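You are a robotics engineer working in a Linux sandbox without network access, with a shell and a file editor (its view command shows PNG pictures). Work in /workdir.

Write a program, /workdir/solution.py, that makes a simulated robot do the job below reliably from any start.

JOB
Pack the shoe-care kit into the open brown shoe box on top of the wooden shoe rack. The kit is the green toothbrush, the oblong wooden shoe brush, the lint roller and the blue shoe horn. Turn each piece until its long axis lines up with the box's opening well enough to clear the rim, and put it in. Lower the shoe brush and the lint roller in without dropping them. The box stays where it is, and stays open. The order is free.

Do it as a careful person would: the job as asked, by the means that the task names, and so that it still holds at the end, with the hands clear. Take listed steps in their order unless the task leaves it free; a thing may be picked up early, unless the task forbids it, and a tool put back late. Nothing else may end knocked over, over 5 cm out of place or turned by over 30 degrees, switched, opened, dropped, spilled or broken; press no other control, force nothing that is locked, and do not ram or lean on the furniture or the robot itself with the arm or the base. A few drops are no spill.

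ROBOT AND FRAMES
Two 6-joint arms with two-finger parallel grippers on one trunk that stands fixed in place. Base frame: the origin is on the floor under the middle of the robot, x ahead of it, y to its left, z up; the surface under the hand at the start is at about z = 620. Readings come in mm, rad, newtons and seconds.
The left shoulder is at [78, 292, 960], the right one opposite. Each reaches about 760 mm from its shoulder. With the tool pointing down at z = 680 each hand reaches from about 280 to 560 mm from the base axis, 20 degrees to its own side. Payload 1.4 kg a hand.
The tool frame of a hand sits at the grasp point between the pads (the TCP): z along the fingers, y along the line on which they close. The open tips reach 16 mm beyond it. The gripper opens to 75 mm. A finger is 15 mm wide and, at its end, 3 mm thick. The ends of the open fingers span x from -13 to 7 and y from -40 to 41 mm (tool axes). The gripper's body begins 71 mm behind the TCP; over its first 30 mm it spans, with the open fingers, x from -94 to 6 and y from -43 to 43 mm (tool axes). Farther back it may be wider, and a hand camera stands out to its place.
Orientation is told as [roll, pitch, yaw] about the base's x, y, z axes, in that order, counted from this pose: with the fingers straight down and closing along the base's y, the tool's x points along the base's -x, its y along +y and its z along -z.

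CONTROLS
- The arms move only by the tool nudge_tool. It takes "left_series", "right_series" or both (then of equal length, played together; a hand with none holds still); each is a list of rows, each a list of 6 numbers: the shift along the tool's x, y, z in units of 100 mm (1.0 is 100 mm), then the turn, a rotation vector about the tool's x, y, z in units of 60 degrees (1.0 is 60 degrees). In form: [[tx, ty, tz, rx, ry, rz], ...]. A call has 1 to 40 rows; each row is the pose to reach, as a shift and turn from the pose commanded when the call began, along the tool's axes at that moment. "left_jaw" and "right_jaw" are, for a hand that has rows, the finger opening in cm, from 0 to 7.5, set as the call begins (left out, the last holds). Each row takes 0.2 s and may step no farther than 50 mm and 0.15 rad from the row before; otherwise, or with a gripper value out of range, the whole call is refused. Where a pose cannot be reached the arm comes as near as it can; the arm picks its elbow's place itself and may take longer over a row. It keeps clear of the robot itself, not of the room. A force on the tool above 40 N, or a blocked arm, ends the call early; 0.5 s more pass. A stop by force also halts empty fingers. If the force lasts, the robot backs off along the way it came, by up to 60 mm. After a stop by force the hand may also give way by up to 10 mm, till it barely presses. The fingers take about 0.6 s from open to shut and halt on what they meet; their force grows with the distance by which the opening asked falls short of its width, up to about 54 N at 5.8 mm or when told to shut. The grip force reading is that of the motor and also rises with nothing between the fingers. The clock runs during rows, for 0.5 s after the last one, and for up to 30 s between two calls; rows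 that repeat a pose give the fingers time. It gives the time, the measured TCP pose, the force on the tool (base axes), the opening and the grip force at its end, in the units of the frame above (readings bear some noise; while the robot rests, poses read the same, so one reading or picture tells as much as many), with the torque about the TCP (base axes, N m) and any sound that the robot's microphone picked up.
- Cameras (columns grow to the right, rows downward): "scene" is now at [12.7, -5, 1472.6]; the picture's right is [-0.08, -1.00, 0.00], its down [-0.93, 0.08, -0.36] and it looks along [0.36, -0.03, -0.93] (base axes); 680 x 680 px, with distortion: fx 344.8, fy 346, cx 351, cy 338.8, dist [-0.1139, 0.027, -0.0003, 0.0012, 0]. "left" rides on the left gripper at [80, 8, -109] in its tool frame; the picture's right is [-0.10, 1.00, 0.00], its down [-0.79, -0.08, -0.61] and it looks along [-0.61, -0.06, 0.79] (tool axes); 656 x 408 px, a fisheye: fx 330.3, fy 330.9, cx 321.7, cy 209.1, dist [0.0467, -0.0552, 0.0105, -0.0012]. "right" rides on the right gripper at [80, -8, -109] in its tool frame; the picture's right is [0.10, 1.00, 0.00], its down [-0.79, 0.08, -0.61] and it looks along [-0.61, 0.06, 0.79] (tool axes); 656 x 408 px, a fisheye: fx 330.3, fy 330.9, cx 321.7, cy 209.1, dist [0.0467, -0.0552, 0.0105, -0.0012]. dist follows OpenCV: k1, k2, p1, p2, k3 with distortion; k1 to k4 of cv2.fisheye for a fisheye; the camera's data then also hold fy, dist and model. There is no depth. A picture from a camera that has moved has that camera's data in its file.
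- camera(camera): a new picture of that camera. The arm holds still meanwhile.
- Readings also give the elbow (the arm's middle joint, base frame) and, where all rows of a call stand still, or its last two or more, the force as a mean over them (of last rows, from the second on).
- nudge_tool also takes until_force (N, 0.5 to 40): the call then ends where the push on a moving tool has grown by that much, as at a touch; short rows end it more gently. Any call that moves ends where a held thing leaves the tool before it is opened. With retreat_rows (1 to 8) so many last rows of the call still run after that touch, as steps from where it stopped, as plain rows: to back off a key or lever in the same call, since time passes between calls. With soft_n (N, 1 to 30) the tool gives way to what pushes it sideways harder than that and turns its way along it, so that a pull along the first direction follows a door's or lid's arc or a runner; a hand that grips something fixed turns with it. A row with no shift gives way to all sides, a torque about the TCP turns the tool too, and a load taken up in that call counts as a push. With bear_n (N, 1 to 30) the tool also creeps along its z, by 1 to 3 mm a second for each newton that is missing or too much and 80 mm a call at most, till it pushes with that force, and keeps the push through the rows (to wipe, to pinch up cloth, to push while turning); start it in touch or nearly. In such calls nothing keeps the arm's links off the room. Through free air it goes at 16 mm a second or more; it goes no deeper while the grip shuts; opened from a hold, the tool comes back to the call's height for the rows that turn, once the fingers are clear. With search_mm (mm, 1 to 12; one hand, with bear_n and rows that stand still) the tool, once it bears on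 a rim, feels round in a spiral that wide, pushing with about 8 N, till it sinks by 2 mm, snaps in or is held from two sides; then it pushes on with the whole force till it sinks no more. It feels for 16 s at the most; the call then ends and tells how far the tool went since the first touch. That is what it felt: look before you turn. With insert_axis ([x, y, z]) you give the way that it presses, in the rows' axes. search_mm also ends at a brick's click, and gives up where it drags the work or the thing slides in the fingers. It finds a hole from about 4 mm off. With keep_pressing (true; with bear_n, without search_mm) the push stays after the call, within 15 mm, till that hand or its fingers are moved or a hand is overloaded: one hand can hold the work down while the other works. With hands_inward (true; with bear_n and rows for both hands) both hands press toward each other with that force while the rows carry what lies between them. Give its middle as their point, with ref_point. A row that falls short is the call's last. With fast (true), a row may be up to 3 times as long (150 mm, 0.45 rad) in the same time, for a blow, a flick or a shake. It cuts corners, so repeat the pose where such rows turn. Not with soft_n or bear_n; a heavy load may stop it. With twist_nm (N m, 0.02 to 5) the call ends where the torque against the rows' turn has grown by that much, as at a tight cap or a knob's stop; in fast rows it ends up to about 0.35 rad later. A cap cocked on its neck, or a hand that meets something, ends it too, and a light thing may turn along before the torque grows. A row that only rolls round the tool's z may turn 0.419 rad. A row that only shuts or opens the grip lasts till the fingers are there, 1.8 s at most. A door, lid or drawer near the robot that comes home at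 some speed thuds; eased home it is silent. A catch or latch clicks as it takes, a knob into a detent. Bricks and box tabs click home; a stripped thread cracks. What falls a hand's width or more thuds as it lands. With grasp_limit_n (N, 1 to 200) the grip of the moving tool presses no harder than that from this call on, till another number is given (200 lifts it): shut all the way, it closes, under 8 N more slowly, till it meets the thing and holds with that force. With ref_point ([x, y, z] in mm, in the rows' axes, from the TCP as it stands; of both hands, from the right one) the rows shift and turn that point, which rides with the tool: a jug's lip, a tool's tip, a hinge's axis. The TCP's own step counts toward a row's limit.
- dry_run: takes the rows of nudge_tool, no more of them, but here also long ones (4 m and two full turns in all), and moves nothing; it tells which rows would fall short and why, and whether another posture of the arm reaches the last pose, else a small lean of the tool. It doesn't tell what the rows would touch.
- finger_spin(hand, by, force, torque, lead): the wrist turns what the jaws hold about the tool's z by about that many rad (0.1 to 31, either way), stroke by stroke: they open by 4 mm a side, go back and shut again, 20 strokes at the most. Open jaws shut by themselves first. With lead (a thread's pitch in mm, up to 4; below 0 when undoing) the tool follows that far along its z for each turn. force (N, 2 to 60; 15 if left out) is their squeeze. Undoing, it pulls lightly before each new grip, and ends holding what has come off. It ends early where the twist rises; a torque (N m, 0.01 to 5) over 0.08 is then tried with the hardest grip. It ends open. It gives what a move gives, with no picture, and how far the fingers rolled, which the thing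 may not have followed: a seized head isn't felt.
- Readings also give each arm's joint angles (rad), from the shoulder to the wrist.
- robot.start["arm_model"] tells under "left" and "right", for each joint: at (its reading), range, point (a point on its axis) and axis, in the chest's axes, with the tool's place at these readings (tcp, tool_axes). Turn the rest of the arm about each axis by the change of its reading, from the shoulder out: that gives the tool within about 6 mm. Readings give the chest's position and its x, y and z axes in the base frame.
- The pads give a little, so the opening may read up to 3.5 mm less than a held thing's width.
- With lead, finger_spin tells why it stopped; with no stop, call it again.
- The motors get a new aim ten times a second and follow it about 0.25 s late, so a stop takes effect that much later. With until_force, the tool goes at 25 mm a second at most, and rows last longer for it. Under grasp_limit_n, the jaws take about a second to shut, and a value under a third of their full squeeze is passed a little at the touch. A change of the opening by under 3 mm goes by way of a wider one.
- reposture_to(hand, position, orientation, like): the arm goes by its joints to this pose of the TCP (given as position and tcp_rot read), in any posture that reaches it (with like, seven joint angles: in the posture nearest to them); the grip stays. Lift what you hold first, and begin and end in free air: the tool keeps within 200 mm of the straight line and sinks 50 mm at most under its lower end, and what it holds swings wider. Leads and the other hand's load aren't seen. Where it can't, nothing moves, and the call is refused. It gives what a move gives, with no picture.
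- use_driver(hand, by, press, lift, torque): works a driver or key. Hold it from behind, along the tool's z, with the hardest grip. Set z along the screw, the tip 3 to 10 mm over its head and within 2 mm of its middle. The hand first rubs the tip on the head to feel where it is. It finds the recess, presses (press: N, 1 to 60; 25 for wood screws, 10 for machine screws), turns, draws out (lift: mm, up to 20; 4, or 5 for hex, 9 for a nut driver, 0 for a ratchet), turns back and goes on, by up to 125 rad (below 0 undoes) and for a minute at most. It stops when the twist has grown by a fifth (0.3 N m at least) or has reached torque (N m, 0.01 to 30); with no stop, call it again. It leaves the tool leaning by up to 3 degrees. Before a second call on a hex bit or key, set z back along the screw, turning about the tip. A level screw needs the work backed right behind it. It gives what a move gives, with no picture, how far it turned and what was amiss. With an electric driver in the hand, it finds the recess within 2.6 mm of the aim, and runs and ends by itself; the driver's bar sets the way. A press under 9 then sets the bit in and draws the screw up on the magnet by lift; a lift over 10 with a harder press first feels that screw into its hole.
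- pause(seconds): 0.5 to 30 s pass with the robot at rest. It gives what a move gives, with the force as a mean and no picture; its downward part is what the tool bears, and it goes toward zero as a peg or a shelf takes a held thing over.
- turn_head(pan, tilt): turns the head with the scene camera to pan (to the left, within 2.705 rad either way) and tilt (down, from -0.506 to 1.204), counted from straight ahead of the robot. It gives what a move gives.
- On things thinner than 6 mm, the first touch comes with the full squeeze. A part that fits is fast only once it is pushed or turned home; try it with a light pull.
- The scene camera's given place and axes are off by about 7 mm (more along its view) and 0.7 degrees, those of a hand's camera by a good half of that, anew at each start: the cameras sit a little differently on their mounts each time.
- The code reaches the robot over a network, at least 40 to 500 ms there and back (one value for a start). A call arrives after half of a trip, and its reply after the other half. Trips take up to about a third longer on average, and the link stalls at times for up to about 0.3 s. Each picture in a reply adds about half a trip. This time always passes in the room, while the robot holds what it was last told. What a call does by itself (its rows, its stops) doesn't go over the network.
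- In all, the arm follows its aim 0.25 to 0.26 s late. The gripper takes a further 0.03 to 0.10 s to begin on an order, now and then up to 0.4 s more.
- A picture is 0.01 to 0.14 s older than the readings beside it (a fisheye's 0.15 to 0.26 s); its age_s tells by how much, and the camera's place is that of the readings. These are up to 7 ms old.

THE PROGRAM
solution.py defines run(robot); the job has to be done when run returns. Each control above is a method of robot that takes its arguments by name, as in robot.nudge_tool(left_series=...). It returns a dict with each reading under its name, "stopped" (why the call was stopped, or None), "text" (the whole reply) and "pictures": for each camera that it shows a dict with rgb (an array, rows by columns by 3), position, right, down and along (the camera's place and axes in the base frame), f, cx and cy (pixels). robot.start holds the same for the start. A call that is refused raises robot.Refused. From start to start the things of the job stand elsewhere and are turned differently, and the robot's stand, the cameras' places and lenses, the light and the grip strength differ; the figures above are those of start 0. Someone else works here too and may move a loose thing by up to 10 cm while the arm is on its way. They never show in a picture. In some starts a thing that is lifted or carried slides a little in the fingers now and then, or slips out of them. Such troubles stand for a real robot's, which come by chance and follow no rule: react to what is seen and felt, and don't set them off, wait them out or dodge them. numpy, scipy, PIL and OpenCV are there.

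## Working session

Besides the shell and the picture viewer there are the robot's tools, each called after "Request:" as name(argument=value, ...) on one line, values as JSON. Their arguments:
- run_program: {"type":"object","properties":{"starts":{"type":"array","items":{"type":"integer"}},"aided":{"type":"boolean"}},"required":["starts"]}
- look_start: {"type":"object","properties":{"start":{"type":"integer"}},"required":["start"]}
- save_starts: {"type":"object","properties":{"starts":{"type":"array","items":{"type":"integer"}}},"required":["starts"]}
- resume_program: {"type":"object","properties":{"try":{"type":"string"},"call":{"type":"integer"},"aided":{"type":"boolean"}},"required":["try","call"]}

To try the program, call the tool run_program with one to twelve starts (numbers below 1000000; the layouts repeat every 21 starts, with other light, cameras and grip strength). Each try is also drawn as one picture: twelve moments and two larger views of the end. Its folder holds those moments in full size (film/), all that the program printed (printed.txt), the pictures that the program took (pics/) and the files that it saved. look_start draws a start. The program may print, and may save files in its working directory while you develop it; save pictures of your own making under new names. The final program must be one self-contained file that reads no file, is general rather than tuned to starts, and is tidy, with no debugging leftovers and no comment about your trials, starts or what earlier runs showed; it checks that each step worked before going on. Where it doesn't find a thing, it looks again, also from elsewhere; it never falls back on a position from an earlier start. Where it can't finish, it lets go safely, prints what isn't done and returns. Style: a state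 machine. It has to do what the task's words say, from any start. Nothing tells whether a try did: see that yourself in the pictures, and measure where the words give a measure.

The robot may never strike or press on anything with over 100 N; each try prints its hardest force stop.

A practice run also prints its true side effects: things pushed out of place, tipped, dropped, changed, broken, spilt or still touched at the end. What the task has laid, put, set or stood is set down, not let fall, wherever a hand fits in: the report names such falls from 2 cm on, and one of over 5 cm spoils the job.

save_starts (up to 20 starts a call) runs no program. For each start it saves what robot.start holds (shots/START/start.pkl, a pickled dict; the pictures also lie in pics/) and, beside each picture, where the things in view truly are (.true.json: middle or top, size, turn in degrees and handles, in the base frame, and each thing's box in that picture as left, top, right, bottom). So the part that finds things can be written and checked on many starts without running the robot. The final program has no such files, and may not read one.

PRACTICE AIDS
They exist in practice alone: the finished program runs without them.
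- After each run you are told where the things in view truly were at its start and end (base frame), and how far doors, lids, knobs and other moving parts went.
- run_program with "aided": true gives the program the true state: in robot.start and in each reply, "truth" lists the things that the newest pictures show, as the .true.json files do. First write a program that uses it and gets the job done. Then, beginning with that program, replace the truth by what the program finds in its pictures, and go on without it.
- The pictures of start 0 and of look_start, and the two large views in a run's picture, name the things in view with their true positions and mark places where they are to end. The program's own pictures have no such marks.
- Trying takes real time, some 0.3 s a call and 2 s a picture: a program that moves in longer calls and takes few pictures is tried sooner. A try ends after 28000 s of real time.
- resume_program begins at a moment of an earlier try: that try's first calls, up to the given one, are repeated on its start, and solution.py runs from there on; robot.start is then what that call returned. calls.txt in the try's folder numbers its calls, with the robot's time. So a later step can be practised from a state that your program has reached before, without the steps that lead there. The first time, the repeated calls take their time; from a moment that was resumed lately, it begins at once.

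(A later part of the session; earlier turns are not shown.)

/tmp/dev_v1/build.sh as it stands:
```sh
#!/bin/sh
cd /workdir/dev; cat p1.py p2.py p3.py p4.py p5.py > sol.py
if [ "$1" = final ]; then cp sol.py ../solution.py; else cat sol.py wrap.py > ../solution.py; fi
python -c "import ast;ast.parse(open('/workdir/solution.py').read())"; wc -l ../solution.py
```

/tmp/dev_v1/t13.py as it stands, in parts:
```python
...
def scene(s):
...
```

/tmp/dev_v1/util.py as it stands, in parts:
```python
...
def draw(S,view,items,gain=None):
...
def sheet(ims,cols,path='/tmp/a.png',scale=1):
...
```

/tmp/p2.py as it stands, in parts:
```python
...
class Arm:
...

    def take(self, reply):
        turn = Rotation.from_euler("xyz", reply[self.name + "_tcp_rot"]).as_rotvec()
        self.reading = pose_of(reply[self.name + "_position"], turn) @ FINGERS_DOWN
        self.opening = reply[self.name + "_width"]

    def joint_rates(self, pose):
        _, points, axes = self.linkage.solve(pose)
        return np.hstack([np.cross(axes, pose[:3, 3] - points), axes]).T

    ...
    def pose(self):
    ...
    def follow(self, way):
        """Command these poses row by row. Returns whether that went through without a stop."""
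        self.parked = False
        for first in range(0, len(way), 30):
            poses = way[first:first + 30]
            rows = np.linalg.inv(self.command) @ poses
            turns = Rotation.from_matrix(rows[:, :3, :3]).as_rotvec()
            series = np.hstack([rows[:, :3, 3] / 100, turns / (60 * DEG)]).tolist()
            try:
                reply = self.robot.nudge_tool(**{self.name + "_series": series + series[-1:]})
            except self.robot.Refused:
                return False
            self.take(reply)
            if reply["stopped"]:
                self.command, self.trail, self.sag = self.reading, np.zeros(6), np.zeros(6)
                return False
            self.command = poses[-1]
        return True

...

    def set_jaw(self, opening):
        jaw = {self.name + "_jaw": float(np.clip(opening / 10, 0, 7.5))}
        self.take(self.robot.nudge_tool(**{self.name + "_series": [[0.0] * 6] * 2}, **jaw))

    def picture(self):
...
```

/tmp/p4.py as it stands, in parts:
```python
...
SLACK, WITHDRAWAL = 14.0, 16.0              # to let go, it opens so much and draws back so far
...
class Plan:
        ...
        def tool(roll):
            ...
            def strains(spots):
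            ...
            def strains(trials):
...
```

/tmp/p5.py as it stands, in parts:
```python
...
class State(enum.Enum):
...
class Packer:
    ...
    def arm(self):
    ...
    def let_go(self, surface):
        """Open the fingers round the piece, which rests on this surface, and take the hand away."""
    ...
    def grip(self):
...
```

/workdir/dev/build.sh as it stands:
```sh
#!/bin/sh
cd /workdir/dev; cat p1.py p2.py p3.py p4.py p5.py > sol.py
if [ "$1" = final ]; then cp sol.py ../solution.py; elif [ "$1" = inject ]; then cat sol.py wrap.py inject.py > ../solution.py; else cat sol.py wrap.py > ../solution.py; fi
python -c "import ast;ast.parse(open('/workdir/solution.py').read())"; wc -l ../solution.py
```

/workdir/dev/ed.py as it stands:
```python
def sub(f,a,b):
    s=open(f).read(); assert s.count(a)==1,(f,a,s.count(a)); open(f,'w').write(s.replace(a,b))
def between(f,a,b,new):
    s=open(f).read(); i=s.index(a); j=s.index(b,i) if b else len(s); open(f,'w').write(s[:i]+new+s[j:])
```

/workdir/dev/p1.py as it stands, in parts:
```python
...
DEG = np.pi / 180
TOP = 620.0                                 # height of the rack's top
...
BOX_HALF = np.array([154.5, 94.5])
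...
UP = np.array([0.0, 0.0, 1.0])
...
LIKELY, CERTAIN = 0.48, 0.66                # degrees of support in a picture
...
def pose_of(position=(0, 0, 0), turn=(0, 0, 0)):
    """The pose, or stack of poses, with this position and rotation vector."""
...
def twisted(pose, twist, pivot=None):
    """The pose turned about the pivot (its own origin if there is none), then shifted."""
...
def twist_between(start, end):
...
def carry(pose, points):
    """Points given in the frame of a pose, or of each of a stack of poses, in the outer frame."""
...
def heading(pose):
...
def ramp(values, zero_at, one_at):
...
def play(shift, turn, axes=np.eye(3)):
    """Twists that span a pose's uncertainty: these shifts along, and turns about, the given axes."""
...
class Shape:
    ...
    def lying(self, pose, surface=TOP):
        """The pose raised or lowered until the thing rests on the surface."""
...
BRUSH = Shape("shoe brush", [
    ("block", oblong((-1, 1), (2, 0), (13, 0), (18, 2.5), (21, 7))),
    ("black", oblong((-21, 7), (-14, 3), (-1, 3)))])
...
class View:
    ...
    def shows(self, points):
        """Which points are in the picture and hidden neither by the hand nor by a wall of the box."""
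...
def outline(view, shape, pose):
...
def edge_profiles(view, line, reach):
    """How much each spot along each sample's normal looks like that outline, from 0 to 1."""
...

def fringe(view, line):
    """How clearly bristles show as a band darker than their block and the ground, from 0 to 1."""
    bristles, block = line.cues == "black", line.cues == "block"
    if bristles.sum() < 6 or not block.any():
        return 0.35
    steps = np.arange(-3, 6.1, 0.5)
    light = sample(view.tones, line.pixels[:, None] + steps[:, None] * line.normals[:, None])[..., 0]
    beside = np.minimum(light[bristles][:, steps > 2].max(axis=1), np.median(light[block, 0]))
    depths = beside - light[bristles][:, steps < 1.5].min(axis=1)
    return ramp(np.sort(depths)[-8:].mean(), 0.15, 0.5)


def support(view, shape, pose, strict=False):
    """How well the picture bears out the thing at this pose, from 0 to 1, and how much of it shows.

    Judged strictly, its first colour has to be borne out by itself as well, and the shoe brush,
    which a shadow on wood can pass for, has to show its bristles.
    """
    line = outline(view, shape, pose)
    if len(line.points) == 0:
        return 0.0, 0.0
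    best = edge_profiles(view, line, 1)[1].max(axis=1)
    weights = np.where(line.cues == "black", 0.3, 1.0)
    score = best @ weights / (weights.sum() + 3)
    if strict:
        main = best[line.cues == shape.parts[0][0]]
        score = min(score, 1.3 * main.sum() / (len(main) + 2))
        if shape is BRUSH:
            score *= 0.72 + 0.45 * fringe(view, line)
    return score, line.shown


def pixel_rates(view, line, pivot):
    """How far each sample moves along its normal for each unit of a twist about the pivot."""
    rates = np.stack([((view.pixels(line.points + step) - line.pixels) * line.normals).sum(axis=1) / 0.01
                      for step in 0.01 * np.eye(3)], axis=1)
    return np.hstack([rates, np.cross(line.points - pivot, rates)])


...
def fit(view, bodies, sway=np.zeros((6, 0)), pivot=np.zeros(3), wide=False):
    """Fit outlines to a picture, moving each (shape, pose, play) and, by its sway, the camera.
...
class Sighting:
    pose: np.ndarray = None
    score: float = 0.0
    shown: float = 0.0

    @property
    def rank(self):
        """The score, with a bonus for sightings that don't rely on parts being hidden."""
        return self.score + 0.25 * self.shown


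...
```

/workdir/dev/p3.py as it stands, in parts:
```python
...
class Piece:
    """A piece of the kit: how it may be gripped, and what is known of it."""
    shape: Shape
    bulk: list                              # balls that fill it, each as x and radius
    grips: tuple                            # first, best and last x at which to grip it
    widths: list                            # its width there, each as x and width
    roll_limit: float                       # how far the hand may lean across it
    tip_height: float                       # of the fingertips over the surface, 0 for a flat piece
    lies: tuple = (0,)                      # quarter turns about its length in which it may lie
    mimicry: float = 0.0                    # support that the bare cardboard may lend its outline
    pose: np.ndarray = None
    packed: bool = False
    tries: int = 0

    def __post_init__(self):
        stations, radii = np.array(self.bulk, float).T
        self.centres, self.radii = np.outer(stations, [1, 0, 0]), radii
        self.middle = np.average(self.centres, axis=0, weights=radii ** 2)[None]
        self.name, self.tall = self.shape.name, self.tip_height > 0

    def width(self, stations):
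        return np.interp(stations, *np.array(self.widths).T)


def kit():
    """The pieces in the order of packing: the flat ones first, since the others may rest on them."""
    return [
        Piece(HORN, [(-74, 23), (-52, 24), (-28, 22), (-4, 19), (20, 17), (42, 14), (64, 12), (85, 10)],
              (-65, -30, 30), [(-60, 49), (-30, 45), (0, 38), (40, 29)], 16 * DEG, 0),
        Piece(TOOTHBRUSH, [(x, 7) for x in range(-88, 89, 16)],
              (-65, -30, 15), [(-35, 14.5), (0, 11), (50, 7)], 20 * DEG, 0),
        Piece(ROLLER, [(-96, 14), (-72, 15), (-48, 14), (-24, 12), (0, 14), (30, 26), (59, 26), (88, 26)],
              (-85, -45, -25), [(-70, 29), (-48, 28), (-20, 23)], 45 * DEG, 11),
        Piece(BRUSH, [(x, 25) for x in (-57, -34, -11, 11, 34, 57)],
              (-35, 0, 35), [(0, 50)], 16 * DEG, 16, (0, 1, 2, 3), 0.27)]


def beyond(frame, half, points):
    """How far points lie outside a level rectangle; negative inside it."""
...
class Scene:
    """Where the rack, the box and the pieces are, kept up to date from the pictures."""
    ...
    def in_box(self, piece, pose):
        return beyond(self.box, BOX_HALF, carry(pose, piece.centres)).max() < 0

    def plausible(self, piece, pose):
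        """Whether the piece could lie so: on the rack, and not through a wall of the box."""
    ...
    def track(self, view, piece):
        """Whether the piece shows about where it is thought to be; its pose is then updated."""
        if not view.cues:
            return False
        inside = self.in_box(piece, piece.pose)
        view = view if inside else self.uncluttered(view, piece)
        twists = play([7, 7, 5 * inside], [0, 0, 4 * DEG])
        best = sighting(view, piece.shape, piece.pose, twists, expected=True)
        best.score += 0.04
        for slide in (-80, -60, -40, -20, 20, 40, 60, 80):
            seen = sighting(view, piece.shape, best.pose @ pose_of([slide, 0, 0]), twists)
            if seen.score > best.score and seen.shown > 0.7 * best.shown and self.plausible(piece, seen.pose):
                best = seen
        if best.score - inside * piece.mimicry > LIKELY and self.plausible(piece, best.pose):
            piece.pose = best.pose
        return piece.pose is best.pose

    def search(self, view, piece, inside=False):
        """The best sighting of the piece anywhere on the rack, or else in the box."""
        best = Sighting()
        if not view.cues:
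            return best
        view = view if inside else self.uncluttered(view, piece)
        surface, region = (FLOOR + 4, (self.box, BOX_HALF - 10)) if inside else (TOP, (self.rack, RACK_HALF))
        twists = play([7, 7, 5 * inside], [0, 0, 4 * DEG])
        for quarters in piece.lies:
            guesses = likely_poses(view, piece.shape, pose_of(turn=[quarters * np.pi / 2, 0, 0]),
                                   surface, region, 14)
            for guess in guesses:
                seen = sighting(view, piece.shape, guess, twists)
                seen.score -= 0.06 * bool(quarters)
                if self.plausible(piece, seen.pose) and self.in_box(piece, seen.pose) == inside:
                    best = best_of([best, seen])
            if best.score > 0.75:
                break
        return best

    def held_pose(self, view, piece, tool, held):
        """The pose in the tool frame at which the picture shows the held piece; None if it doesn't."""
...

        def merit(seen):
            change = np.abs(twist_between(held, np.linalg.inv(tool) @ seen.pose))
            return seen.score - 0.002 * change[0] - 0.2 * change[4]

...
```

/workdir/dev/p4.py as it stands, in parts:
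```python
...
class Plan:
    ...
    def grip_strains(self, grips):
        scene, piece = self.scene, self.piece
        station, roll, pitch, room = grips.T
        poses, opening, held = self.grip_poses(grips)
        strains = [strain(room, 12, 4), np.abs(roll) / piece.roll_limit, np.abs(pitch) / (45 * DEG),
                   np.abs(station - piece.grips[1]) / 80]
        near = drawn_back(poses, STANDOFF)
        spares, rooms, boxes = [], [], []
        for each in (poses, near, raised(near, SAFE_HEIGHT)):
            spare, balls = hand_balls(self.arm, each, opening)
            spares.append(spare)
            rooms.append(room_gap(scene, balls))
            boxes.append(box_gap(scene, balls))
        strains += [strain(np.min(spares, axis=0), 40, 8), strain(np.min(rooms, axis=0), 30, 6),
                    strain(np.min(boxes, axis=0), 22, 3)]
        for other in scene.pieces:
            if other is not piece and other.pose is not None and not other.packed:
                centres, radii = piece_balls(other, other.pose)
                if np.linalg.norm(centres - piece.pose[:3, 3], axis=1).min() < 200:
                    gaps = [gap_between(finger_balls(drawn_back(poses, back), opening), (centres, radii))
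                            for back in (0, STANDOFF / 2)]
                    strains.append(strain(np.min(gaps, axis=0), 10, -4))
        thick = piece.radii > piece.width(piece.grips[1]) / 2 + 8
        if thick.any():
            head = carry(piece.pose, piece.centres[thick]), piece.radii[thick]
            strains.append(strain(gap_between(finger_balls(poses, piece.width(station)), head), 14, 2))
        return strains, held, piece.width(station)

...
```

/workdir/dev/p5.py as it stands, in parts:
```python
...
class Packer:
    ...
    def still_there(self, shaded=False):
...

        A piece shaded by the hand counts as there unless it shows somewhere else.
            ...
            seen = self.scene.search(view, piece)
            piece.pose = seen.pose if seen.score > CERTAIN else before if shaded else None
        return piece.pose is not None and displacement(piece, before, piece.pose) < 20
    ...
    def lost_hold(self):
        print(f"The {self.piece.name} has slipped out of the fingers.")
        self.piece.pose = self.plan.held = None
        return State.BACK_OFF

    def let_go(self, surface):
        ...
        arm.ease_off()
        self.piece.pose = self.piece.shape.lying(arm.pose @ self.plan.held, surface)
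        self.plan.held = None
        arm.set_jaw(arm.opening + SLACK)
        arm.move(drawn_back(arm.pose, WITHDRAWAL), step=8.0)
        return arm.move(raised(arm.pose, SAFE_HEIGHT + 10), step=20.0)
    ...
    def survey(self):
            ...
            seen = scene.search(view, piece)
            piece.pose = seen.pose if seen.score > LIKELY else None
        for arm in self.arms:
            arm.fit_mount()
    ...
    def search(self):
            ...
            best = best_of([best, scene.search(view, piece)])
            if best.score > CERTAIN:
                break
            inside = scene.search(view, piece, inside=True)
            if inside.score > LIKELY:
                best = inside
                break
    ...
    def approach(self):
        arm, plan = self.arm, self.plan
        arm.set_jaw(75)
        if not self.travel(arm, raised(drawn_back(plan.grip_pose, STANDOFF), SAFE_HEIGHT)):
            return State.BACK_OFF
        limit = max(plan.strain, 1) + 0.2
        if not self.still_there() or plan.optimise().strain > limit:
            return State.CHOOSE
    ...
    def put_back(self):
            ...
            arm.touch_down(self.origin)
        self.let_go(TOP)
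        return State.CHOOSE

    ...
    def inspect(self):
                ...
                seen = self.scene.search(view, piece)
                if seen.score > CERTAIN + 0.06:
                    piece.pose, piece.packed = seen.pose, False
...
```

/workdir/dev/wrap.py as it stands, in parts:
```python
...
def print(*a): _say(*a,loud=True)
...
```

```bash
cd /workdir/dev && for f in t36.py t25.py t26.py t27.py t28.py vs.py; do echo "=== $f"; cat $f; done; ls /tmp/*.pkl; ls /workdir/runs | tr '\n' ' '
```

```text
=== t36.py
# brush search: present/absent, rack/box, head/hand
from vs import *
import os
from multiprocessing import Pool
def job(run):
    res=[]
    log,V=load(run); tr=open('../runs/'+run+'/trace.txt').read().split('\n')
    conf=[int(tr[i+3].split()[0][1:]) for i,l in enumerate(tr) if 'CONFIRM' in l]
    heads=[d['n'] for d in V if 'mount' not in d]; hands=[d['n'] for d in V if 'mount' in d and d['tool'][2,3]>780 and d['opening']>70]
    app=[int(l.split()[0][1:]) for l in tr if 'track shoe brush' in l][1:3]
    for n,inside in [(heads[0],0),(heads[-1],0),(heads[0],1),(heads[-1],1)]+[(n,0) for n in hands[:2]+app]+[(n,1) for n in conf[-2:]]:
        try: h,v,d=view(run,n)
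        except IndexError: continue
        if not v.cues: continue
        sc=S.Scene(); sc.rack,sc.box=d['rack'],d['box']; T={}
        for tag,r in log[:n+1]:
            for t in r.get('truth',[]): T[t['name']]=t
        if 'shoe brush' not in T: continue
        off=d['box'][:2,3]-T['shoe box']['centre'][:2]
        for o in sc.pieces[:3]:
            if o.name in T: o.pose=S.shifted(true_pose(S,T[o.name]),np.r_[off,0])
        p=sc.pieces[3]; c=np.array(T[p.name]['centre'],float); c[:2]+=off
        there=(S.beyond(sc.box,S.BOX_HALF,c)<0)==bool(inside) and v.shows(c[None]+[0,0,20])[0]
        s=sc.search(v,p,bool(inside))
        if s.pose is None: continue
        e=np.linalg.norm(s.pose[:2,3]-c[:2])
        res.append((('scene' if h=='scene' else 'hand','box' if inside else 'rack','there' if there else 'absent'),'%.2f%s%s'%(s.score,'!' if there and e>20 else '','' if s.pose[2,2]>.9 else 'q'),run,n,s.shown,e))
    return res
if __name__=='__main__':
    cv2.setNumThreads(1)
    runs=[r for r in sorted(os.listdir('../runs')) if r.startswith(('010','011','012','013'))]
    with Pool(2) as p: R=sum(p.map(job,runs,1),[])
    pickle.dump(R,open('/tmp/t36.pkl','wb'))
    for k in sorted({r[0] for r in R}): print(k,' '.join(sorted(r[1] for r in R if r[0]==k)))
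=== t25.py
# collect held views into one small pickle
import glob,re,sys
from vs import *
out=[]
for r in sorted(glob.glob('/workdir/runs/01[0-9]_*')):
    run=r.split('/')[-1]
    try: log,V=load(run)
    except Exception as e: continue
    for line in open(r+'/trace.txt'):
        m=re.match(r'\[(\d+) t\d+\]\s+held (shoe horn|toothbrush|lint roller|shoe brush) (NONE)?',line)
        if not m: continue
        n=int(m[1]); d=[d for d in V if d['n']==n][0]; name=m[2]
        t=d['truth'].get(name); tb=d['truth']['shoe box']
        est=d['items'][name]; off=d['box'][:3,3]-np.r_[tb['centre'][:2],620]
        e=(est[:3,3]-off-np.array(t['centre']))@est[:3,:3]
        tilt=np.degrees(np.arccos(np.clip(est[2,2],-1,1)))
        (h,p),=log[n][1]['pictures'].items()
        p=dict(p); ok,buf=cv2.imencode('.png',p.pop('rgb'))
        out.append(dict(run=run,n=n,name=name,d=d,p=p,png=buf,e=e,tilt=tilt,ttilt=t.get('tilt'),none=bool(m[3])))
pickle.dump(out,open('/tmp/held.pkl','wb'))
for name in('shoe horn','toothbrush','lint roller','shoe brush'):
    E=np.array([o['e'] for o in out if o['name']==name]); print(name,len(E),'mean',E.mean(0).round(1),'sd',E.std(0).round(1),'none',sum(o['none'] for o in out if o['name']==name))
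    for o in out:
        if o['name']==name and (np.abs(o['e']).max()>8 or o['none']): print('   ',o['run'],o['n'],o['e'].round(),round(o['tilt']),o['ttilt'],o['none'])
=== t26.py
import sys; from vs import *
H=pickle.load(open('/tmp/held.pkl','rb'))
def mk(o):
    p=dict(o['p']); p['rgb']=cv2.imdecode(o['png'],-1); d=o['d']
    v=S.masked_view(p,d['mount'],d['opening']); v.pose=d['pose']; v.box=d['box']; v.set_cues(d['wood']); return v
if __name__=='__main__':
    ims=[]
    B=[o for o in H if o['name']=='shoe brush']
    seen=set()
    for o in B:
        if o['run'] in seen: continue
        seen.add(o['run']); v=mk(o)
        pose=o['d']['items']['shoe brush']@S.pose_of([-o['e'][0],0,0])
        # tones along the top of the brush, at tool -x end
        tool=o['d']['tool']; s=-np.sign(tool[:3,0]@pose[:3,0])
        pts=S.carry(pose,np.array([[s*x,0,20] for x in(0,40,60,72)]+[[s*100,0,20]],float))
        t=S.sample(cv2.blur(v.tones,(7,7)),v.pixels(pts))-o['d']['wood']
        print(o['run'],o['n'],' '.join('(%.1f %.2f)'%(a,b) for a,b,c in t))
=== t27.py
import sys; from t26 import *
from multiprocessing import Pool
DEG=S.DEG
P={p.name:p for p in S.kit()}
def held_pose(view,piece,tool,held,var):
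    twists = S.play([10, 1.5, 4], [0, 6 * DEG, 1.5 * DEG], tool[:3, :3])
    res=[]
    for slide, droop in [(0, 0), (-20, 0), (20, 0), (0, -0.3), (0, 0.3), (-40, 0), (40, 0)]:
        guess = tool @ S.pose_of([slide, 0, 0], [0, droop, 0]) @ held
        seen = S.sighting(view, piece.shape, guess, twists, expected=True)
        res.append((seen.score,seen.shown,seen.pose))
    return res
def job(o):
    v=mk(o); piece=P[o['name']]; tool=o['d']['tool']
    bias={'shoe horn':2,'toothbrush':-3,'lint roller':-2,'shoe brush':0}[o['name']]
    true=o['d']['items'][o['name']]@S.pose_of([-o['e'][0]+bias if abs(o['e'][0])>15 else 0,0,0])
    out={}
    for var in (['A','B'] if o['name']=='shoe brush' else ['A']):
        if var=='B': v.cues['block']=v.cues['brown']
        for slide,droop in[(0,0),(25,0),(-25,0),(0,.25)]:
            held=S.pose_of([slide,0,0],[0,droop,0])@np.linalg.inv(tool)@true
            out[var,slide,droop]=[(s,sh,S.twist_between(np.linalg.inv(tool)@true,np.linalg.inv(tool)@p),S.twist_between(held,np.linalg.inv(tool)@p)) for s,sh,p in held_pose(v,piece,tool,held,var)]
    return o['run'],o['n'],o['name'],out
if __name__=='__main__':
    cv2.setNumThreads(1)
    sel=[o for i,o in enumerate(H) if o['name']=='shoe brush' or i%2==0]
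    with Pool(2) as p: R=p.map(job,sel)
    pickle.dump(R,open('/tmp/t27.pkl','wb'))
=== t28.py
import pickle,numpy as np
R=pickle.load(open('/tmp/t27.pkl','rb'))
def pick_a(res):
    b=None;bs=0
    for r in res:
        if r[0]>bs+0.05: b=r;bs=r[0]
    return b
def mk(k,kd): return lambda res:max(res,key=lambda r:r[0]-k*abs(r[3][0])-kd*abs(r[3][4]))
for name in('shoe horn','toothbrush','lint roller','shoe brush'):
  for var in 'AB':
    for lab,f in[('cur',pick_a),('k.001',mk(.001,.1)),('k.002',mk(.002,.2)),('k.003',mk(.003,.3))]:
        line=''
        for case in[(0,0),(25,0),(-25,0),(0,.25)]:
            E=[f(o[(var,)+case]) for run,n,nm,o in R if nm==name and (var,)+case in o]
            if not E: continue
            e=np.array([x[2] for x in E]); line+=' | %s bad %2d/%d droopbad %2d min %.2f'%(case,(abs(e[:,0])>12).sum(),len(e),(abs(e[:,4])>.14).sum(),min(x[0] for x in E))
        if line: print(name[-6:],var,lab,line)
=== vs.py
# usage: vs.py RUN:n RUN:n ...  : overlays from several runs
import sys; sys.path.insert(0,'/workdir/dev')
import sol as S; from util import *
SH={s.name:s for s in(S.BOX,S.BRUSH,S.ROLLER,S.HORN,S.TOOTHBRUSH)}
_c={}
def load(run):
    if run not in _c:
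        _c.clear(); r='/workdir/runs/'+run
        _c[run]=pickle.load(open(r+'/log.pkl','rb')),pickle.load(open(r+'/views.pkl','rb'))
    return _c[run]
def view(run,n):
    log,V=load(run); d=[d for d in V if d['n']==n][0]
    (h,p),=log[d['n']][1]['pictures'].items()
    v=S.masked_view(p,d['mount'],d['opening']) if h!='scene' else S.View(p,d['pose'])
    v.pose=d['pose']; v.box=d['box']
    if d['wood'] is not None: v.set_cues(d['wood'])
    return h,v,d
if __name__=='__main__':
    ims=[]
    for a in sys.argv[1:]:
        run,n=a.split(':'); h,v,d=view(run,int(n))
        im=draw(S,v,[(S.RACK,d['rack']),(S.BOX,d['box'])]+[(SH[k.strip('?')],p) for k,p in d['items'].items() if p is not None])
        if h=='scene': im=cv2.resize(im[170:430,130:550],(656,408),interpolation=cv2.INTER_CUBIC)
        cv2.putText(im,a,(5,25),0,.7,(255,255,0),2); ims.append(im)
    sheet(ims,3)
/tmp/held.pkl
/tmp/t24.pkl
/tmp/t27.pkl
/tmp/t31.pkl
/tmp/t34.pkl
/tmp/t36.pkl
003_start0 004_start0 004_start16 004_start2 004_start4 005_start2 006_start2 007_start2 008_start1 008_start10 008_start11 008_start12 008_start3 008_start5 008_start6 008_start7 008_start8 008_start9 009_start1 010_start0 010_start1 010_start2 010_start3 010_start4 010_start5 011_start10 011_start11 011_start12 011_start13 011_start14 011_start15 011_start16 011_start17 011_start6 011_start7 011_start8 011_start9 012_start10 012_start13 012_start18 012_start19 012_start2 012_start20 012_start22 012_start25 012_start28 012_start31 013_start21 013_start23 013_start24 013_start26 013_start27 013_start29 013_start30 013_start32 013_start33 013_start34 013_start35 013_start36 
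```

```bash
cd /workdir/dev && cat > e1.py <<'EOF'
from ed import *
between('p1.py','def support(view','def pixel_rates','''def support(view, shape, pose, strict=False):
    """How well the picture bears out the thing at this pose, from 0 to 1, and how much of it shows.

    Judged strictly, its first colour has to be borne out by itself as well. Bristles that lie
    under their block hardly show, and count for little.
    """
    line = outline(view, shape, pose)
    if len(line.points) == 0:
        return 0.0, 0.0
    best = edge_profiles(view, line, 1)[1].max(axis=1)
    weights = np.where((line.cues == "black") & (pose[2, 2] > 0.7), 0.3, 1.0)
    score = best @ weights / (weights.sum() + 3)
    if strict:
        main = best[line.cues == shape.parts[0][0]]
        score = min(score, 1.3 * main.sum() / (len(main) + 2))
    return score, line.shown


''')
sub('p1.py','''def fringe(view, line):
    """How clearly bristles show as a band darker than their block and the ground, from 0 to 1."""
''','''def fringe(view, pose):
    """How clearly the shoe brush's bristles show as a dark band, which a shadow lacks, from 0 to 1."""
    line = outline(view, BRUSH, pose)
''')
sub('p1.py','''    shown: float = 0.0

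    @property''','''    shown: float = 0.0
    certain: bool = False

    @property''')

# arms
sub('p2.py','''    def take(self, reply):
''','''    def take(self, reply):
        """Take in a reply's readings, and tell whether its call went through without a stop."""
''')
sub('p2.py','''        self.opening = reply[self.name + "_width"]
''','''        self.opening = reply[self.name + "_width"]
        if reply.get("stopped"):
            self.command, self.trail, self.sag = self.reading, np.zeros(6), np.zeros(6)
        return not reply.get("stopped")
''')
sub('p2.py','''            self.take(reply)
            if reply["stopped"]:
                self.command, self.trail, self.sag = self.reading, np.zeros(6), np.zeros(6)
                return False
''','''            if not self.take(reply):
                return False
''')
sub('p2.py','''    def set_jaw(self, opening):
''','''    def set_jaw(self, opening):
        """Open or shut the fingers, and tell whether no stop has halted them."""
''')
sub('p2.py','''        self.take(self.robot.nudge_tool(**{self.name + "_series": [[0.0] * 6] * 2}, **jaw))
''','''        return self.take(self.robot.nudge_tool(**{self.name + "_series": [[0.0] * 6] * 2}, **jaw))
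''')

# scene
sub('p3.py','''    mimicry: float = 0.0                    # support that the bare cardboard may lend its outline
    pose: np.ndarray = None
    packed: bool = False
''','''    proof: tuple = (CERTAIN, LIKELY)        # support that leaves no doubt, on the rack and in the box
    pose: np.ndarray = None
    packed: bool = False
    missed: bool = False                    # whether the fingers have missed it or lost it
''')
sub('p3.py','''        return np.interp(stations, *np.array(self.widths).T)
''','''        return np.interp(stations, *np.array(self.widths).T)

    def settled(self, pose, surface):
        """The pose in which it comes to lie when it is let go in this pose on the surface."""
        roll = np.arctan2(pose[2, 1], pose[2, 2])
        quarters = max(self.lies, key=lambda quarters: np.cos(quarters * np.pi / 2 - roll))
        level = pose_of(pose[:3, 3], heading(pose) * UP) @ pose_of(turn=[quarters * np.pi / 2, 0, 0])
        return self.shape.lying(level, surface)
''')
sub('p3.py','(0, 1, 2, 3), 0.27)]','(0, 1, 2, 3), (0.7, 0.78))]')
sub('p3.py','''        if best.score - inside * piece.mimicry > LIKELY and self.plausible(piece, best.pose):''',
'''        if best.score > (piece.proof[inside] if inside else LIKELY) and self.plausible(piece, best.pose):''')
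sub('p3.py','''                seen.score -= 0.06 * bool(quarters)
''','''                if quarters:
                    seen.score -= 0.06
                elif piece.shape is BRUSH and not inside:
                    seen.score *= 0.72 + 0.45 * fringe(view, seen.pose)
                seen.certain = seen.score > piece.proof[inside]
''')
sub('p3.py','''            if best.score > 0.75:
                break''','''            if best.certain:
                break''')
sub('p3.py','''        return beyond(self.box, BOX_HALF, carry(pose, piece.centres)).max() < 0
''','''        return bool(beyond(self.box, BOX_HALF, carry(pose, piece.centres)).max() < 0)
''')
between('p3.py','        def merit(seen):',None,'''        def fitted(slide, droop):
            guess = tool @ pose_of([slide, 0, 0], [0, droop, 0]) @ held
            (pose,), _, _ = fit(view, [(piece.shape, guess, twists)], wide=True)
            score, shown = support(view, piece.shape, pose)
            change = np.abs(twist_between(held, np.linalg.inv(tool) @ pose))
            return Sighting(pose, score - 0.002 * change[0] - 0.2 * change[4], shown)

        best = Sighting()
        for slips in ([(0, 0), (-20, 0), (20, 0), (0, -0.3), (0, 0.3), (-40, 0), (40, 0)],
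                      itertools.product((-25, 0, 25), (-1.2, -0.9, -0.6, 0.6, 0.9, 1.2))):
            best = max([best] + [fitted(*slip) for slip in slips], key=lambda seen: seen.score)
            if best.score > CERTAIN:
                break
        return np.linalg.inv(tool) @ best.pose if best.score > 0.35 else None
''')

# planner
sub('p4.py','''                   np.abs(station - piece.grips[1]) / 80]
''','''                   np.abs(station - piece.grips[1]) / 80]
        if piece.missed and not piece.tall:
            strains.append(0.9 * ramp(np.abs(roll), 0, 6 * DEG))
''')

# states
sub('p5.py','''piece.pose = seen.pose if seen.score > CERTAIN else before if shaded else None''','''piece.pose = seen.pose if seen.certain else before if shaded else None''')
sub('p5.py','''        self.piece.pose = self.plan.held = None
        return State.BACK_OFF''','''        self.piece.pose = self.plan.held = None
        self.piece.missed = True
        return State.BACK_OFF''')
sub('p5.py','''        self.piece.pose = self.piece.shape.lying(arm.pose @ self.plan.held, surface)
        self.plan.held = None
        arm.set_jaw(arm.opening + SLACK)
''','''        self.piece.pose = self.piece.settled(arm.pose @ self.plan.held, surface)
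        self.plan.held = None
        opening = arm.opening + SLACK
        if not arm.set_jaw(opening):
            arm.set_jaw(opening)
''')
sub('p5.py','''            if best.score > CERTAIN:
                break
            inside = scene.search(view, piece, inside=True)
            if inside.score > LIKELY:
''','''            if best.certain:
                break
            inside = scene.search(view, piece, inside=True)
            if inside.certain:
''')
sub('p5.py','''        arm, plan = self.arm, self.plan
        arm.set_jaw(0)
        width = self.piece.width(plan.grip[0])
        if not 0.6 * width < arm.opening < width + 9:
            return State.BACK_OFF
''','''        arm, plan = self.arm, self.plan
        width = self.piece.width(plan.grip[0])
        if not (arm.set_jaw(0) and 0.6 * width < arm.opening < width + 9):
            self.piece.pose, self.piece.missed = None, True
            return State.BACK_OFF
''')
sub('p5.py','''piece.pose = seen.pose if seen.score > LIKELY else None
        piece.packed = piece.pose is not None and''','''piece.pose = seen.pose if seen.certain else None
        piece.packed = piece.pose is not None and''')
sub('p5.py','''        self.let_go(TOP)
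        return State.CHOOSE''','''        self.let_go(TOP)
        return State.BACK_OFF''')
sub('p5.py','''                if seen.score > CERTAIN + 0.06:''','''                if seen.certain:''')
EOF
python e1.py && ./build.sh && cat > t37.py <<'EOF'
# held_pose against the truth, from the prior that the run had
import re,sys; from t26 import *
from multiprocessing import Pool
P={p.name:p for p in S.kit()}
def job(o):
    v=mk(o); piece=P[o['name']]; d=o['d']; tool=d['tool']
    line=[l for l in open('/workdir/runs/%s/trace.txt'%o['run']) if l.startswith('[%d '%o['n']) and ' held ' in l][0]
    a,b=re.search(r'change \[(.*?)\] \[(.*?)\]',line).groups(); ch=np.r_[np.array(a.split(),float),np.radians(np.array(b.split(),float))]
    est=np.linalg.inv(tool)@d['items'][o['name']]; held=S.twisted(est,-ch)
    sc=S.Scene(); t0=time.time(); r=sc.held_pose(v,piece,tool,held); dt=time.time()-t0
    q=tool@(held if r is None else r); t=d['truth'][o['name']]; off=d['box'][:3,3]-np.r_[d['truth']['shoe box']['centre'][:2],620]
    e=(q[:3,3]-off-np.array(t['centre']))@q[:3,:3]
    return o['run'],o['n'],o['name'],r is None,e,np.degrees(np.arccos(np.clip(q[2,2],-1,1))),np.degrees(np.arcsin(q[2,0])),t.get('tilt'),S.support(v,piece.shape,q),o['e'],dt
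if __name__=='__main__':
    import time; cv2.setNumThreads(1)
    with Pool(2) as p: R=p.map(job,H,4)
    pickle.dump(R,open('/tmp/t37.pkl','wb'))
    for name in P:
        X=[r for r in R if r[2]==name]; E=np.array([r[4] for r in X]); print(name,len(X),'mean',E.mean(0).round(1),'sd',E.std(0).round(1),'none',sum(r[3] for r in X),'time %.1f'%np.mean([r[-1] for r in X]))
        for r in X:
            if r[3] or np.abs(r[4]).max()>9: print('   ',r[0],r[1],'NONE'*r[3],r[4].round(),'tilt %.0f slope %.0f'%(r[5],r[6]),'true',r[7],'%.2f/%.2f'%r[8],'was',r[9].round())
EOF
sed -i 's/^import re,sys;/import re,sys,time;/' t37.py; python t25.py | grep -v "^ "; time python t37.py
```

```text
1712 ../solution.py
shoe horn 128 mean [ 0.5 -3.7  3.6] sd [17.1 26.1 18.4] none 3
toothbrush 125 mean [-2.9 -0.   3. ] sd [3.3 1.6 2.2] none 0
lint roller 120 mean [-1.8 -0.5 -0.2] sd [ 4.6  1.8 11.2] none 2
shoe brush 125 mean [-5.6  0.6  4.1] sd [17.3  1.8  1.6] none 0
shoe horn 128 mean [ 0.6 -3.7  3.6] sd [17.1 26.1 18.4] none 3 time 0.2
    012_start18 37  [-12.  -4.   3.] tilt 7 slope 0 true 3 0.87/0.54 was [-12.  -4.   3.]
    012_start18 46  [-13.  -3.   1.] tilt 5 slope -1 true 3 0.88/0.54 was [-13.  -3.   1.]
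    013_start34 68 NONE [  7. -17. 158.] tilt 7 slope -1 true 175 0.10/0.42 was [  7. -17. 158.]
    013_start34 70 NONE [-134. -214.  136.] tilt 8 slope 0 true 175 0.02/0.41 was [-134. -214.  136.]
    013_start34 77 NONE [-133. -205.   29.] tilt 9 slope -0 true 175 0.02/0.41 was [-133. -205.   29.]
toothbrush 125 mean [-2.8 -0.   3.1] sd [3.1 1.6 2.5] none 0 time 0.4
    010_start2 56  [-2. -0. 15.] tilt 8 slope 7 true 13 0.70/0.51 was [-7.  1.  3.]
    011_start13 107  [-9.  2.  4.] tilt 8 slope -1 true 14 0.91/0.51 was [-10.   2.   4.]
    011_start13 115  [-9.  1.  5.] tilt 8 slope -1 true 14 0.89/0.52 was [-9.  1.  5.]
    011_start13 117  [-9.  1.  5.] tilt 9 slope 1 true 15 0.87/0.52 was [-9.  1.  5.]
    011_start13 123  [-9.  2.  6.] tilt 8 slope -1 true 14 0.90/0.51 was [-10.   2.   5.]
    011_start14 56  [-10.   1.   3.] tilt 7 slope -5 true 27 0.89/0.64 was [-9.  1.  3.]
    013_start26 147  [-4. -4.  9.] tilt 8 slope -8 true 167 0.82/0.51 was [-4. -5.  9.]
    013_start26 149  [-5. -2. 11.] tilt 9 slope -1 true 175 0.86/0.50 was [-5. -2. 11.]
    013_start26 158  [-3. -2.  9.] tilt 6 slope 1 true 173 0.86/0.50 was [-3. -2.  9.]
lint roller 120 mean [-2.  -0.5  3.9] sd [4.  1.8 4.8] none 0 time 0.2
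    010_start0 99  [-10.   2.  -1.] tilt 4 slope -4 true 1 0.82/0.19 was [-10.   2.  -0.]
    010_start1 85  [-1.  1. 27.] tilt 9 slope 3 true 9 0.72/0.18 was [-5.  1. 11.]
    010_start1 87  [-8.  1. 10.] tilt 13 slope -6 true 6 0.83/0.21 was [-8.  1. 10.]
    010_start1 90  [-8.  0. 10.] tilt 11 slope -4 true 5 0.74/0.20 was [-8.  0. 12.]
    011_start14 85  [-5.  3. 15.] tilt 10 slope 4 true 2 0.77/0.20 was [-7.  2. -5.]
    012_start22 140  [-6. -1. -9.] tilt 11 slope -5 true 6 0.74/0.26 was [-6. -1. -9.]
    013_start21 113  [-2.  3. 17.] tilt 7 slope 7 true 1 0.77/0.18 was [-4.  2. -9.]
    013_start30 186  [-11.   3.   4.] tilt 5 slope -4 true 10 0.65/0.15 was [ 17.   3. -76.]
    013_start32 118  [13. -7.  8.] tilt 2 slope -2 true 19 0.42/0.47 was [ 4. -5. 19.]
    013_start33 121  [-6. -0. 17.] tilt 8 slope 5 true 1 0.73/0.19 was [-8. -1. -3.]
    013_start33 123  [-3. -0. 11.] tilt 13 slope 5 true 7 0.78/0.21 was [-4. -1. -7.]
    013_start35 184  [-3. -3. 29.] tilt 9 slope 2 true 11 0.76/0.18 was [-8. -5. -9.]
shoe brush 125 mean [-4.3  0.6  3.8] sd [13.7  1.8  1.4] none 0 time 0.2
    012_start10 181  [-39.   2.   5.] tilt 7 slope 6 true 9 0.79/0.42 was [-59.   2.   6.]
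    012_start10 189  [-58.   0.   5.] tilt 7 slope 7 true 6 0.81/0.39 was [-59.   0.   5.]
    012_start10 194  [-53.   1.   5.] tilt 6 slope 5 true 7 0.77/0.40 was [-60.   1.   5.]
    012_start10 196  [-42.  -2.   4.] tilt 6 slope 5 true 7 0.80/0.41 was [-59.  -2.   4.]
    012_start10 205  [-52.   1.   3.] tilt 6 slope 5 true 6 0.81/0.41 was [-58.   1.   4.]
    012_start10 210  [-57.   1.   4.] tilt 6 slope 5 true 7 0.77/0.41 was [-58.   1.   4.]
    012_start10 212  [-41.   0.   4.] tilt 6 slope 5 true 7 0.80/0.41 was [-59.  -0.   5.]
    012_start10 221  [-35.   1.   5.] tilt 6 slope 6 true 6 0.85/0.42 was [-59.   1.   5.]
    012_start10 226  [-42.   1.   4.] tilt 6 slope 6 true 7 0.78/0.43 was [-58.   0.   4.]
    012_start10 228  [-41.   1.   3.] tilt 6 slope 5 true 7 0.80/0.40 was [-60.   1.   4.]
    012_start10 237  [-56.  -0.   4.] tilt 6 slope 6 true 6 0.79/0.41 was [-57.  -0.   4.]
    013_start27 250  [ 2.  2. 11.] tilt 3 slope 2 true 4 0.90/0.40 was [ 2.  2. 11.]
    013_start32 164  [-7. 12.  3.] tilt 1 slope -0 true 1 0.86/0.44 was [-7. 12.  3.]
real	1m16.998s
user	2m28.065s
sys	0m4.020s
```

```bash
cd /workdir/dev && cat > t38.py <<'EOF'
import re,sys,time; from t26 import *
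P={p.name:p for p in S.kit()}
ims=[]
for a in sys.argv[1:]:
    run,n=a.split(':'); o=[o for o in H if o['run']==run and o['n']==int(n)][0]
    v=mk(o); piece=P[o['name']]; d=o['d']; tool=d['tool']
    line=[l for l in open('/workdir/runs/%s/trace.txt'%o['run']) if l.startswith('[%d '%o['n']) and ' held ' in l][0]
    x,b=re.search(r'change \[(.*?)\] \[(.*?)\]',line).groups(); ch=np.r_[np.array(x.split(),float),np.radians(np.array(b.split(),float))]
    est=np.linalg.inv(tool)@d['items'][o['name']]; held=S.twisted(est,-ch)
    r=S.Scene().held_pose(v,piece,tool,held); r=held if r is None else r
    print(a,'prior',held[:3,3].round(),'new',r[:3,3].round(),np.degrees(S.twist_between(held,r)[3:]).round(),'prior score %.2f/%.2f'%S.support(v,piece.shape,tool@held))
    im=draw(S,v,[(piece.shape,tool@r)]); cv2.putText(im,a,(5,25),0,.7,(255,255,0),2); ims.append(im)
sheet(ims,3)
EOF
python t38.py 010_start1:85 013_start35:184 013_start30:186 013_start32:118 011_start14:85 012_start10:181
```

```text
010_start1:85 prior [-47.   0.   2.] new [-46.   0. -15.] [-0. -3. -0.] prior score 0.45/0.24
013_start35:184 prior [-49.  -0.   2.] new [-49.   1. -16.] [ 0. -2.  0.] prior score 0.39/0.22
013_start30:186 prior [-78.   1.  -4.] new [-77.   2.  -4.] [-0.  1. -0.] prior score 0.65/0.16
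013_start32:118 prior [34. -0. -5.] new [45.  2.  5.] [ 0. -2. -0.] prior score 0.19/0.43
011_start14:85 prior [-40.   0.   5.] new [-40.   0. -10.] [-0. -5. -0.] prior score 0.49/0.26
012_start10:181 prior [71.  0. 23.] new [60.  1. 20.] [ 0. -1. -0.] prior score 0.73/0.42
```

View /tmp/a.png

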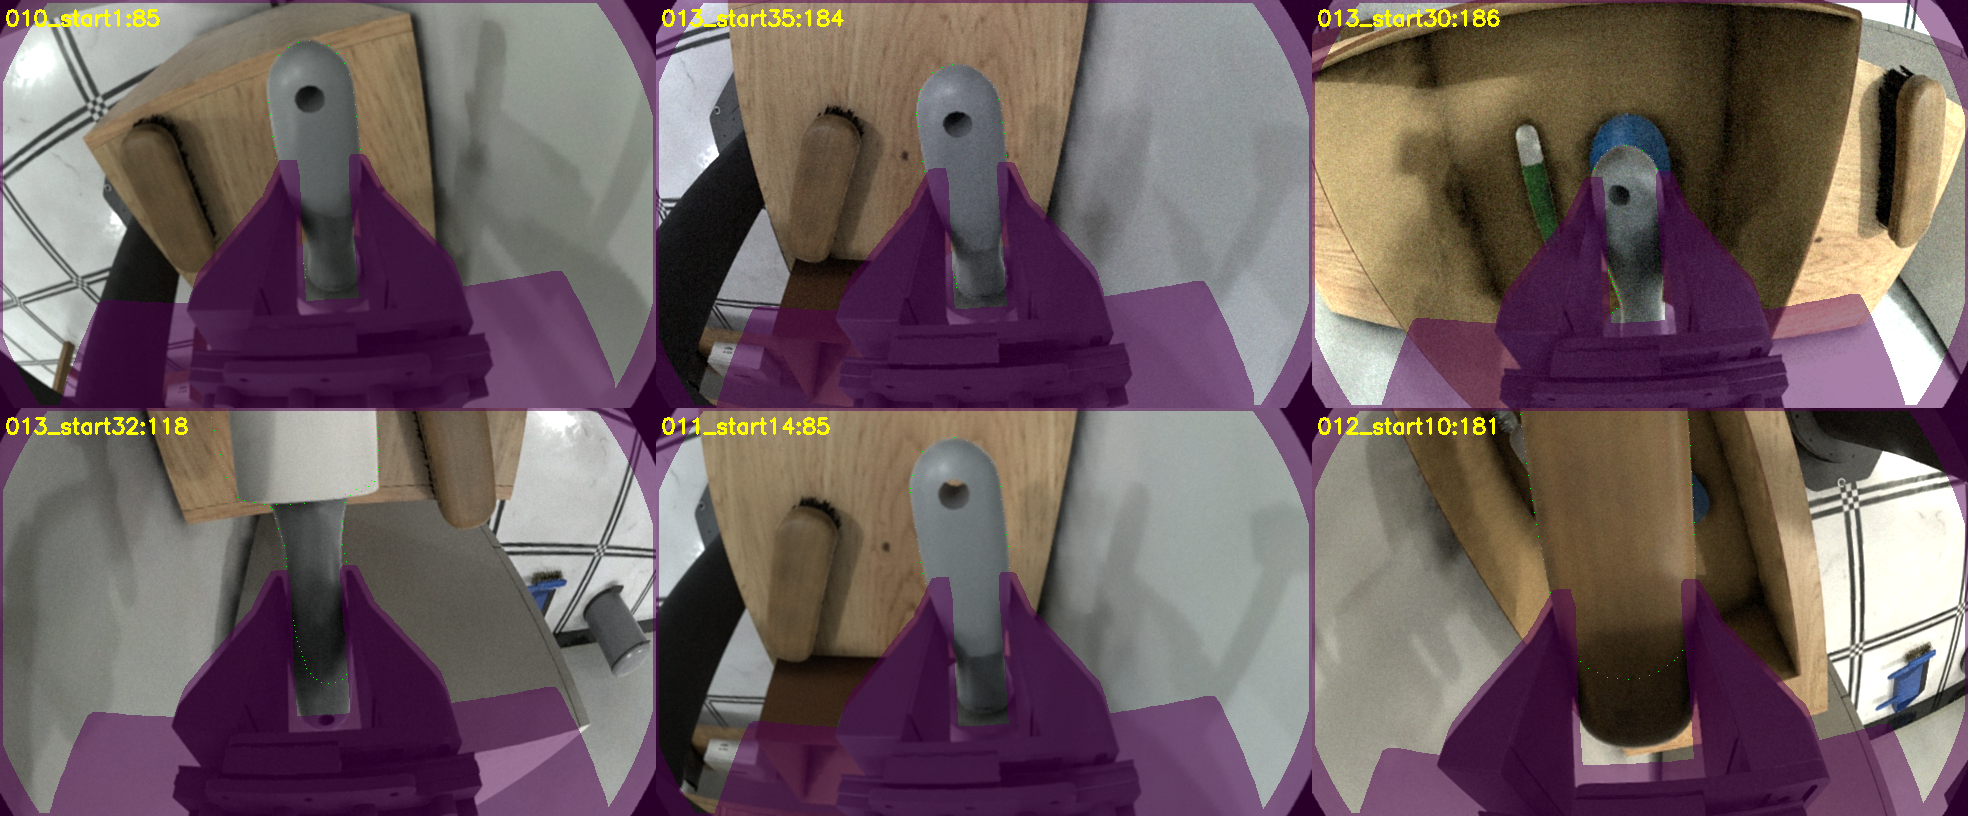

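```bash
cd /workdir/dev && cat > e2.py <<'EOF'
from ed import *
between('p3.py','        twists = play([10, 1.5, 4]','        best = Sighting()\n        for slips','''
        def fitted(slide, droop):
            guess = tool @ pose_of([slide, 0, 0], [0, droop, 0]) @ held
            twists = play([10, 1.5, 2.5], [0, 7 * DEG, 1.5 * DEG], tool[:3, :3])
            twists[:3] += np.cross(twists[3:].T, guess[:3, 3] - tool[:3, 3]).T      # turns about the pads
            (pose,), _, _ = fit(view, [(piece.shape, guess, twists)], wide=True)
            score, shown = support(view, piece.shape, pose)
            slip = twist_between(np.eye(4), np.linalg.inv(held @ np.linalg.inv(pose) @ tool))
            return Sighting(pose, score - np.abs(slip) @ [0.002, 0, 0.006, 0, 0.2, 0], shown)

''')
EOF
python e2.py && ./build.sh && python t37.py | grep -v "012_start10\|013_start34"
```

```text
1713 ../solution.py
shoe horn 128 mean [ 0.4 -3.7  3.7] sd [17.1 26.1 18.4] none 3 time 0.2
    012_start18 37  [-13.  -4.   4.] tilt 7 slope 1 true 3 0.87/0.52 was [-12.  -4.   3.]
    012_start18 46  [-14.  -3.   2.] tilt 5 slope 0 true 3 0.88/0.53 was [-13.  -3.   1.]
toothbrush 125 mean [-2.5 -0.   2.9] sd [3.1 1.6 2.2] none 0 time 0.3
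    011_start13 115  [-9.  1.  5.] tilt 8 slope -1 true 14 0.89/0.52 was [-9.  1.  5.]
    011_start13 123  [-9.  2.  5.] tilt 8 slope -0 true 14 0.90/0.51 was [-10.   2.   5.]
    013_start26 149  [-4. -2. 10.] tilt 9 slope -1 true 175 0.88/0.50 was [-5. -2. 11.]
    013_start26 158  [-4. -2.  9.] tilt 6 slope -0 true 173 0.85/0.50 was [-3. -2.  9.]
    013_start27 147  [-1. -0. 10.] tilt 9 slope 1 true 176 0.91/0.41 was [-2. -1.  9.]
lint roller 120 mean [-2.1 -0.5  2. ] sd [3.8 1.8 4.4] none 0 time 0.3
    010_start0 99  [-9.  3.  4.] tilt 1 slope -0 true 1 0.83/0.20 was [-10.   2.  -0.]
    010_start1 90  [-8.  0. 10.] tilt 11 slope -4 true 5 0.74/0.20 was [-8.  0. 12.]
    011_start17 86  [ -3.  -1. -11.] tilt 13 slope -13 true 2 0.73/0.28 was [-3. -1.  1.]
    012_start22 130  [ -4.  -1. -10.] tilt 14 slope -12 true 1 0.71/0.26 was [ -4.  -1. -10.]
    012_start22 140  [-6. -1. -9.] tilt 11 slope -5 true 6 0.74/0.26 was [-6. -1. -9.]
    013_start29 157  [ -4.  -2. -10.] tilt 7 slope -2 true 34 0.68/0.29 was [ -4.  -2. -10.]
    013_start30 186  [-10.   3.   3.] tilt 5 slope -3 true 10 0.65/0.16 was [ 17.   3. -76.]
    013_start35 186  [ -7.   0. -10.] tilt 12 slope -8 true 2 0.71/0.28 was [ -8.   0. -10.]
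shoe brush 125 mean [-4.8  0.6  3.7] sd [15.4  1.8  1.4] none 0 time 0.2
    013_start27 250  [ 2.  1. 10.] tilt 2 slope 2 true 4 0.90/0.40 was [ 2.  2. 11.]
    013_start32 164  [-7. 12.  2.] tilt 1 slope -0 true 1 0.86/0.44 was [-7. 12.  3.]
```

```bash
cd /workdir/dev && time timeout 570 python t36.py
```

```text
('hand', 'box', 'absent') 0.40q 0.41 0.43 0.45 0.48 0.48 0.50 0.50 0.51 0.53 0.53 0.54 0.54 0.55 0.55 0.55 0.55 0.56 0.56 0.56 0.57 0.58 0.59 0.59 0.59 0.60 0.61 0.61 0.62 0.62 0.63 0.63 0.63 0.64 0.65 0.65 0.66 0.66 0.67 0.68 0.68 0.70
('hand', 'box', 'there') 0.58!q 0.69 0.74q 0.85 0.85 0.85 0.85 0.86 0.87 0.87 0.87 0.88 0.88 0.88 0.88 0.88 0.88 0.89 0.89 0.89 0.89 0.90 0.90 0.91 0.91 0.91 0.91 0.91 0.91 0.92 0.92 0.92 0.93 0.93 0.93 0.93 0.93 0.94
('hand', 'rack', 'absent') 0.40q 0.44q 0.48 0.50q
('hand', 'rack', 'there') 0.39 0.48 0.50 0.52! 0.57 0.58 0.58 0.59 0.59 0.60 0.60 0.60 0.61 0.61 0.62 0.62 0.62 0.62 0.63 0.63 0.63 0.63 0.63 0.63 0.64 0.64 0.64 0.64 0.64 0.65 0.65 0.66 0.67 0.67 0.67 0.67 0.67 0.67 0.68 0.69 0.69 0.69 0.69 0.69 0.69 0.69 0.70 0.70 0.70 0.70 0.70 0.70 0.70 0.70 0.70 0.70 0.71 0.71 0.71 0.71 0.71 0.71 0.71 0.71 0.71 0.71 0.71 0.72 0.72 0.72 0.72 0.72 0.72 0.72 0.72 0.72 0.72 0.72 0.72 0.72 0.72 0.73 0.73 0.73 0.73 0.73 0.73 0.73 0.73 0.74 0.74 0.74 0.74 0.74 0.74 0.75 0.75 0.75 0.75 0.75 0.76 0.76 0.76 0.77 0.77 0.77 0.78 0.78 0.78 0.79 0.79 0.81 0.83 0.83 0.84 0.85 0.86 0.88 0.89 0.89 0.89 0.90 0.90 0.91 0.92 0.92 0.93 0.93 0.94 0.94 0.95 0.96 0.96 0.96 0.96 0.97 0.97 0.97 0.98 0.98 0.99 0.99 1.00 1.00 1.01 1.01 1.01 1.01 1.03 1.03 1.04 1.04 1.04 1.04 1.04 1.05
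('scene', 'box', 'absent') 0.56 0.58 0.59 0.63 0.64 0.64q 0.66 0.66 0.66q 0.67 0.69 0.69 0.69 0.69 0.69 0.70 0.70 0.70 0.70q 0.70q 0.71q 0.71q 0.71q 0.71q 0.72 0.72 0.72q 0.73q 0.73q 0.73q 0.74 0.74q 0.75q 0.76 0.77 0.78 0.79 0.80 0.80 0.82
('scene', 'box', 'there') 0.76 0.80! 0.82 0.85 0.89 0.90 0.91 0.91 0.91 0.91 0.92 0.92 0.92 0.92 0.93 0.93 0.93 0.93 0.93 0.93 0.93 0.93 0.93 0.93 0.93 0.93 0.93 0.93 0.93 0.93 0.93 0.93 0.94 0.94 0.94 0.94 0.95 0.95 0.95 0.95
('scene', 'rack', 'absent') 0.40 0.41 0.41 0.42 0.42 0.42 0.43 0.43 0.43 0.44 0.44 0.44 0.44 0.44 0.44 0.44 0.44 0.45 0.46 0.47 0.47 0.47 0.47 0.48 0.48 0.48 0.48 0.49 0.49 0.49 0.49 0.51 0.52 0.53 0.54 0.54q 0.55 0.57 0.61 0.61
('scene', 'rack', 'there') 0.74 0.81 0.85 0.86 0.87 0.88 0.88 0.90 0.90 0.90 0.91 0.92 0.92 0.92 0.92 0.93 0.94 0.95 0.95 0.96 0.96 0.97 0.97 0.97 0.97 0.98 0.98 0.98 0.99 0.99 0.99 0.99 0.99 0.99 1.00 1.01 1.01 1.02 1.02 1.03
real	6m26.654s
user	12m26.428s
sys	0m2.007s
```

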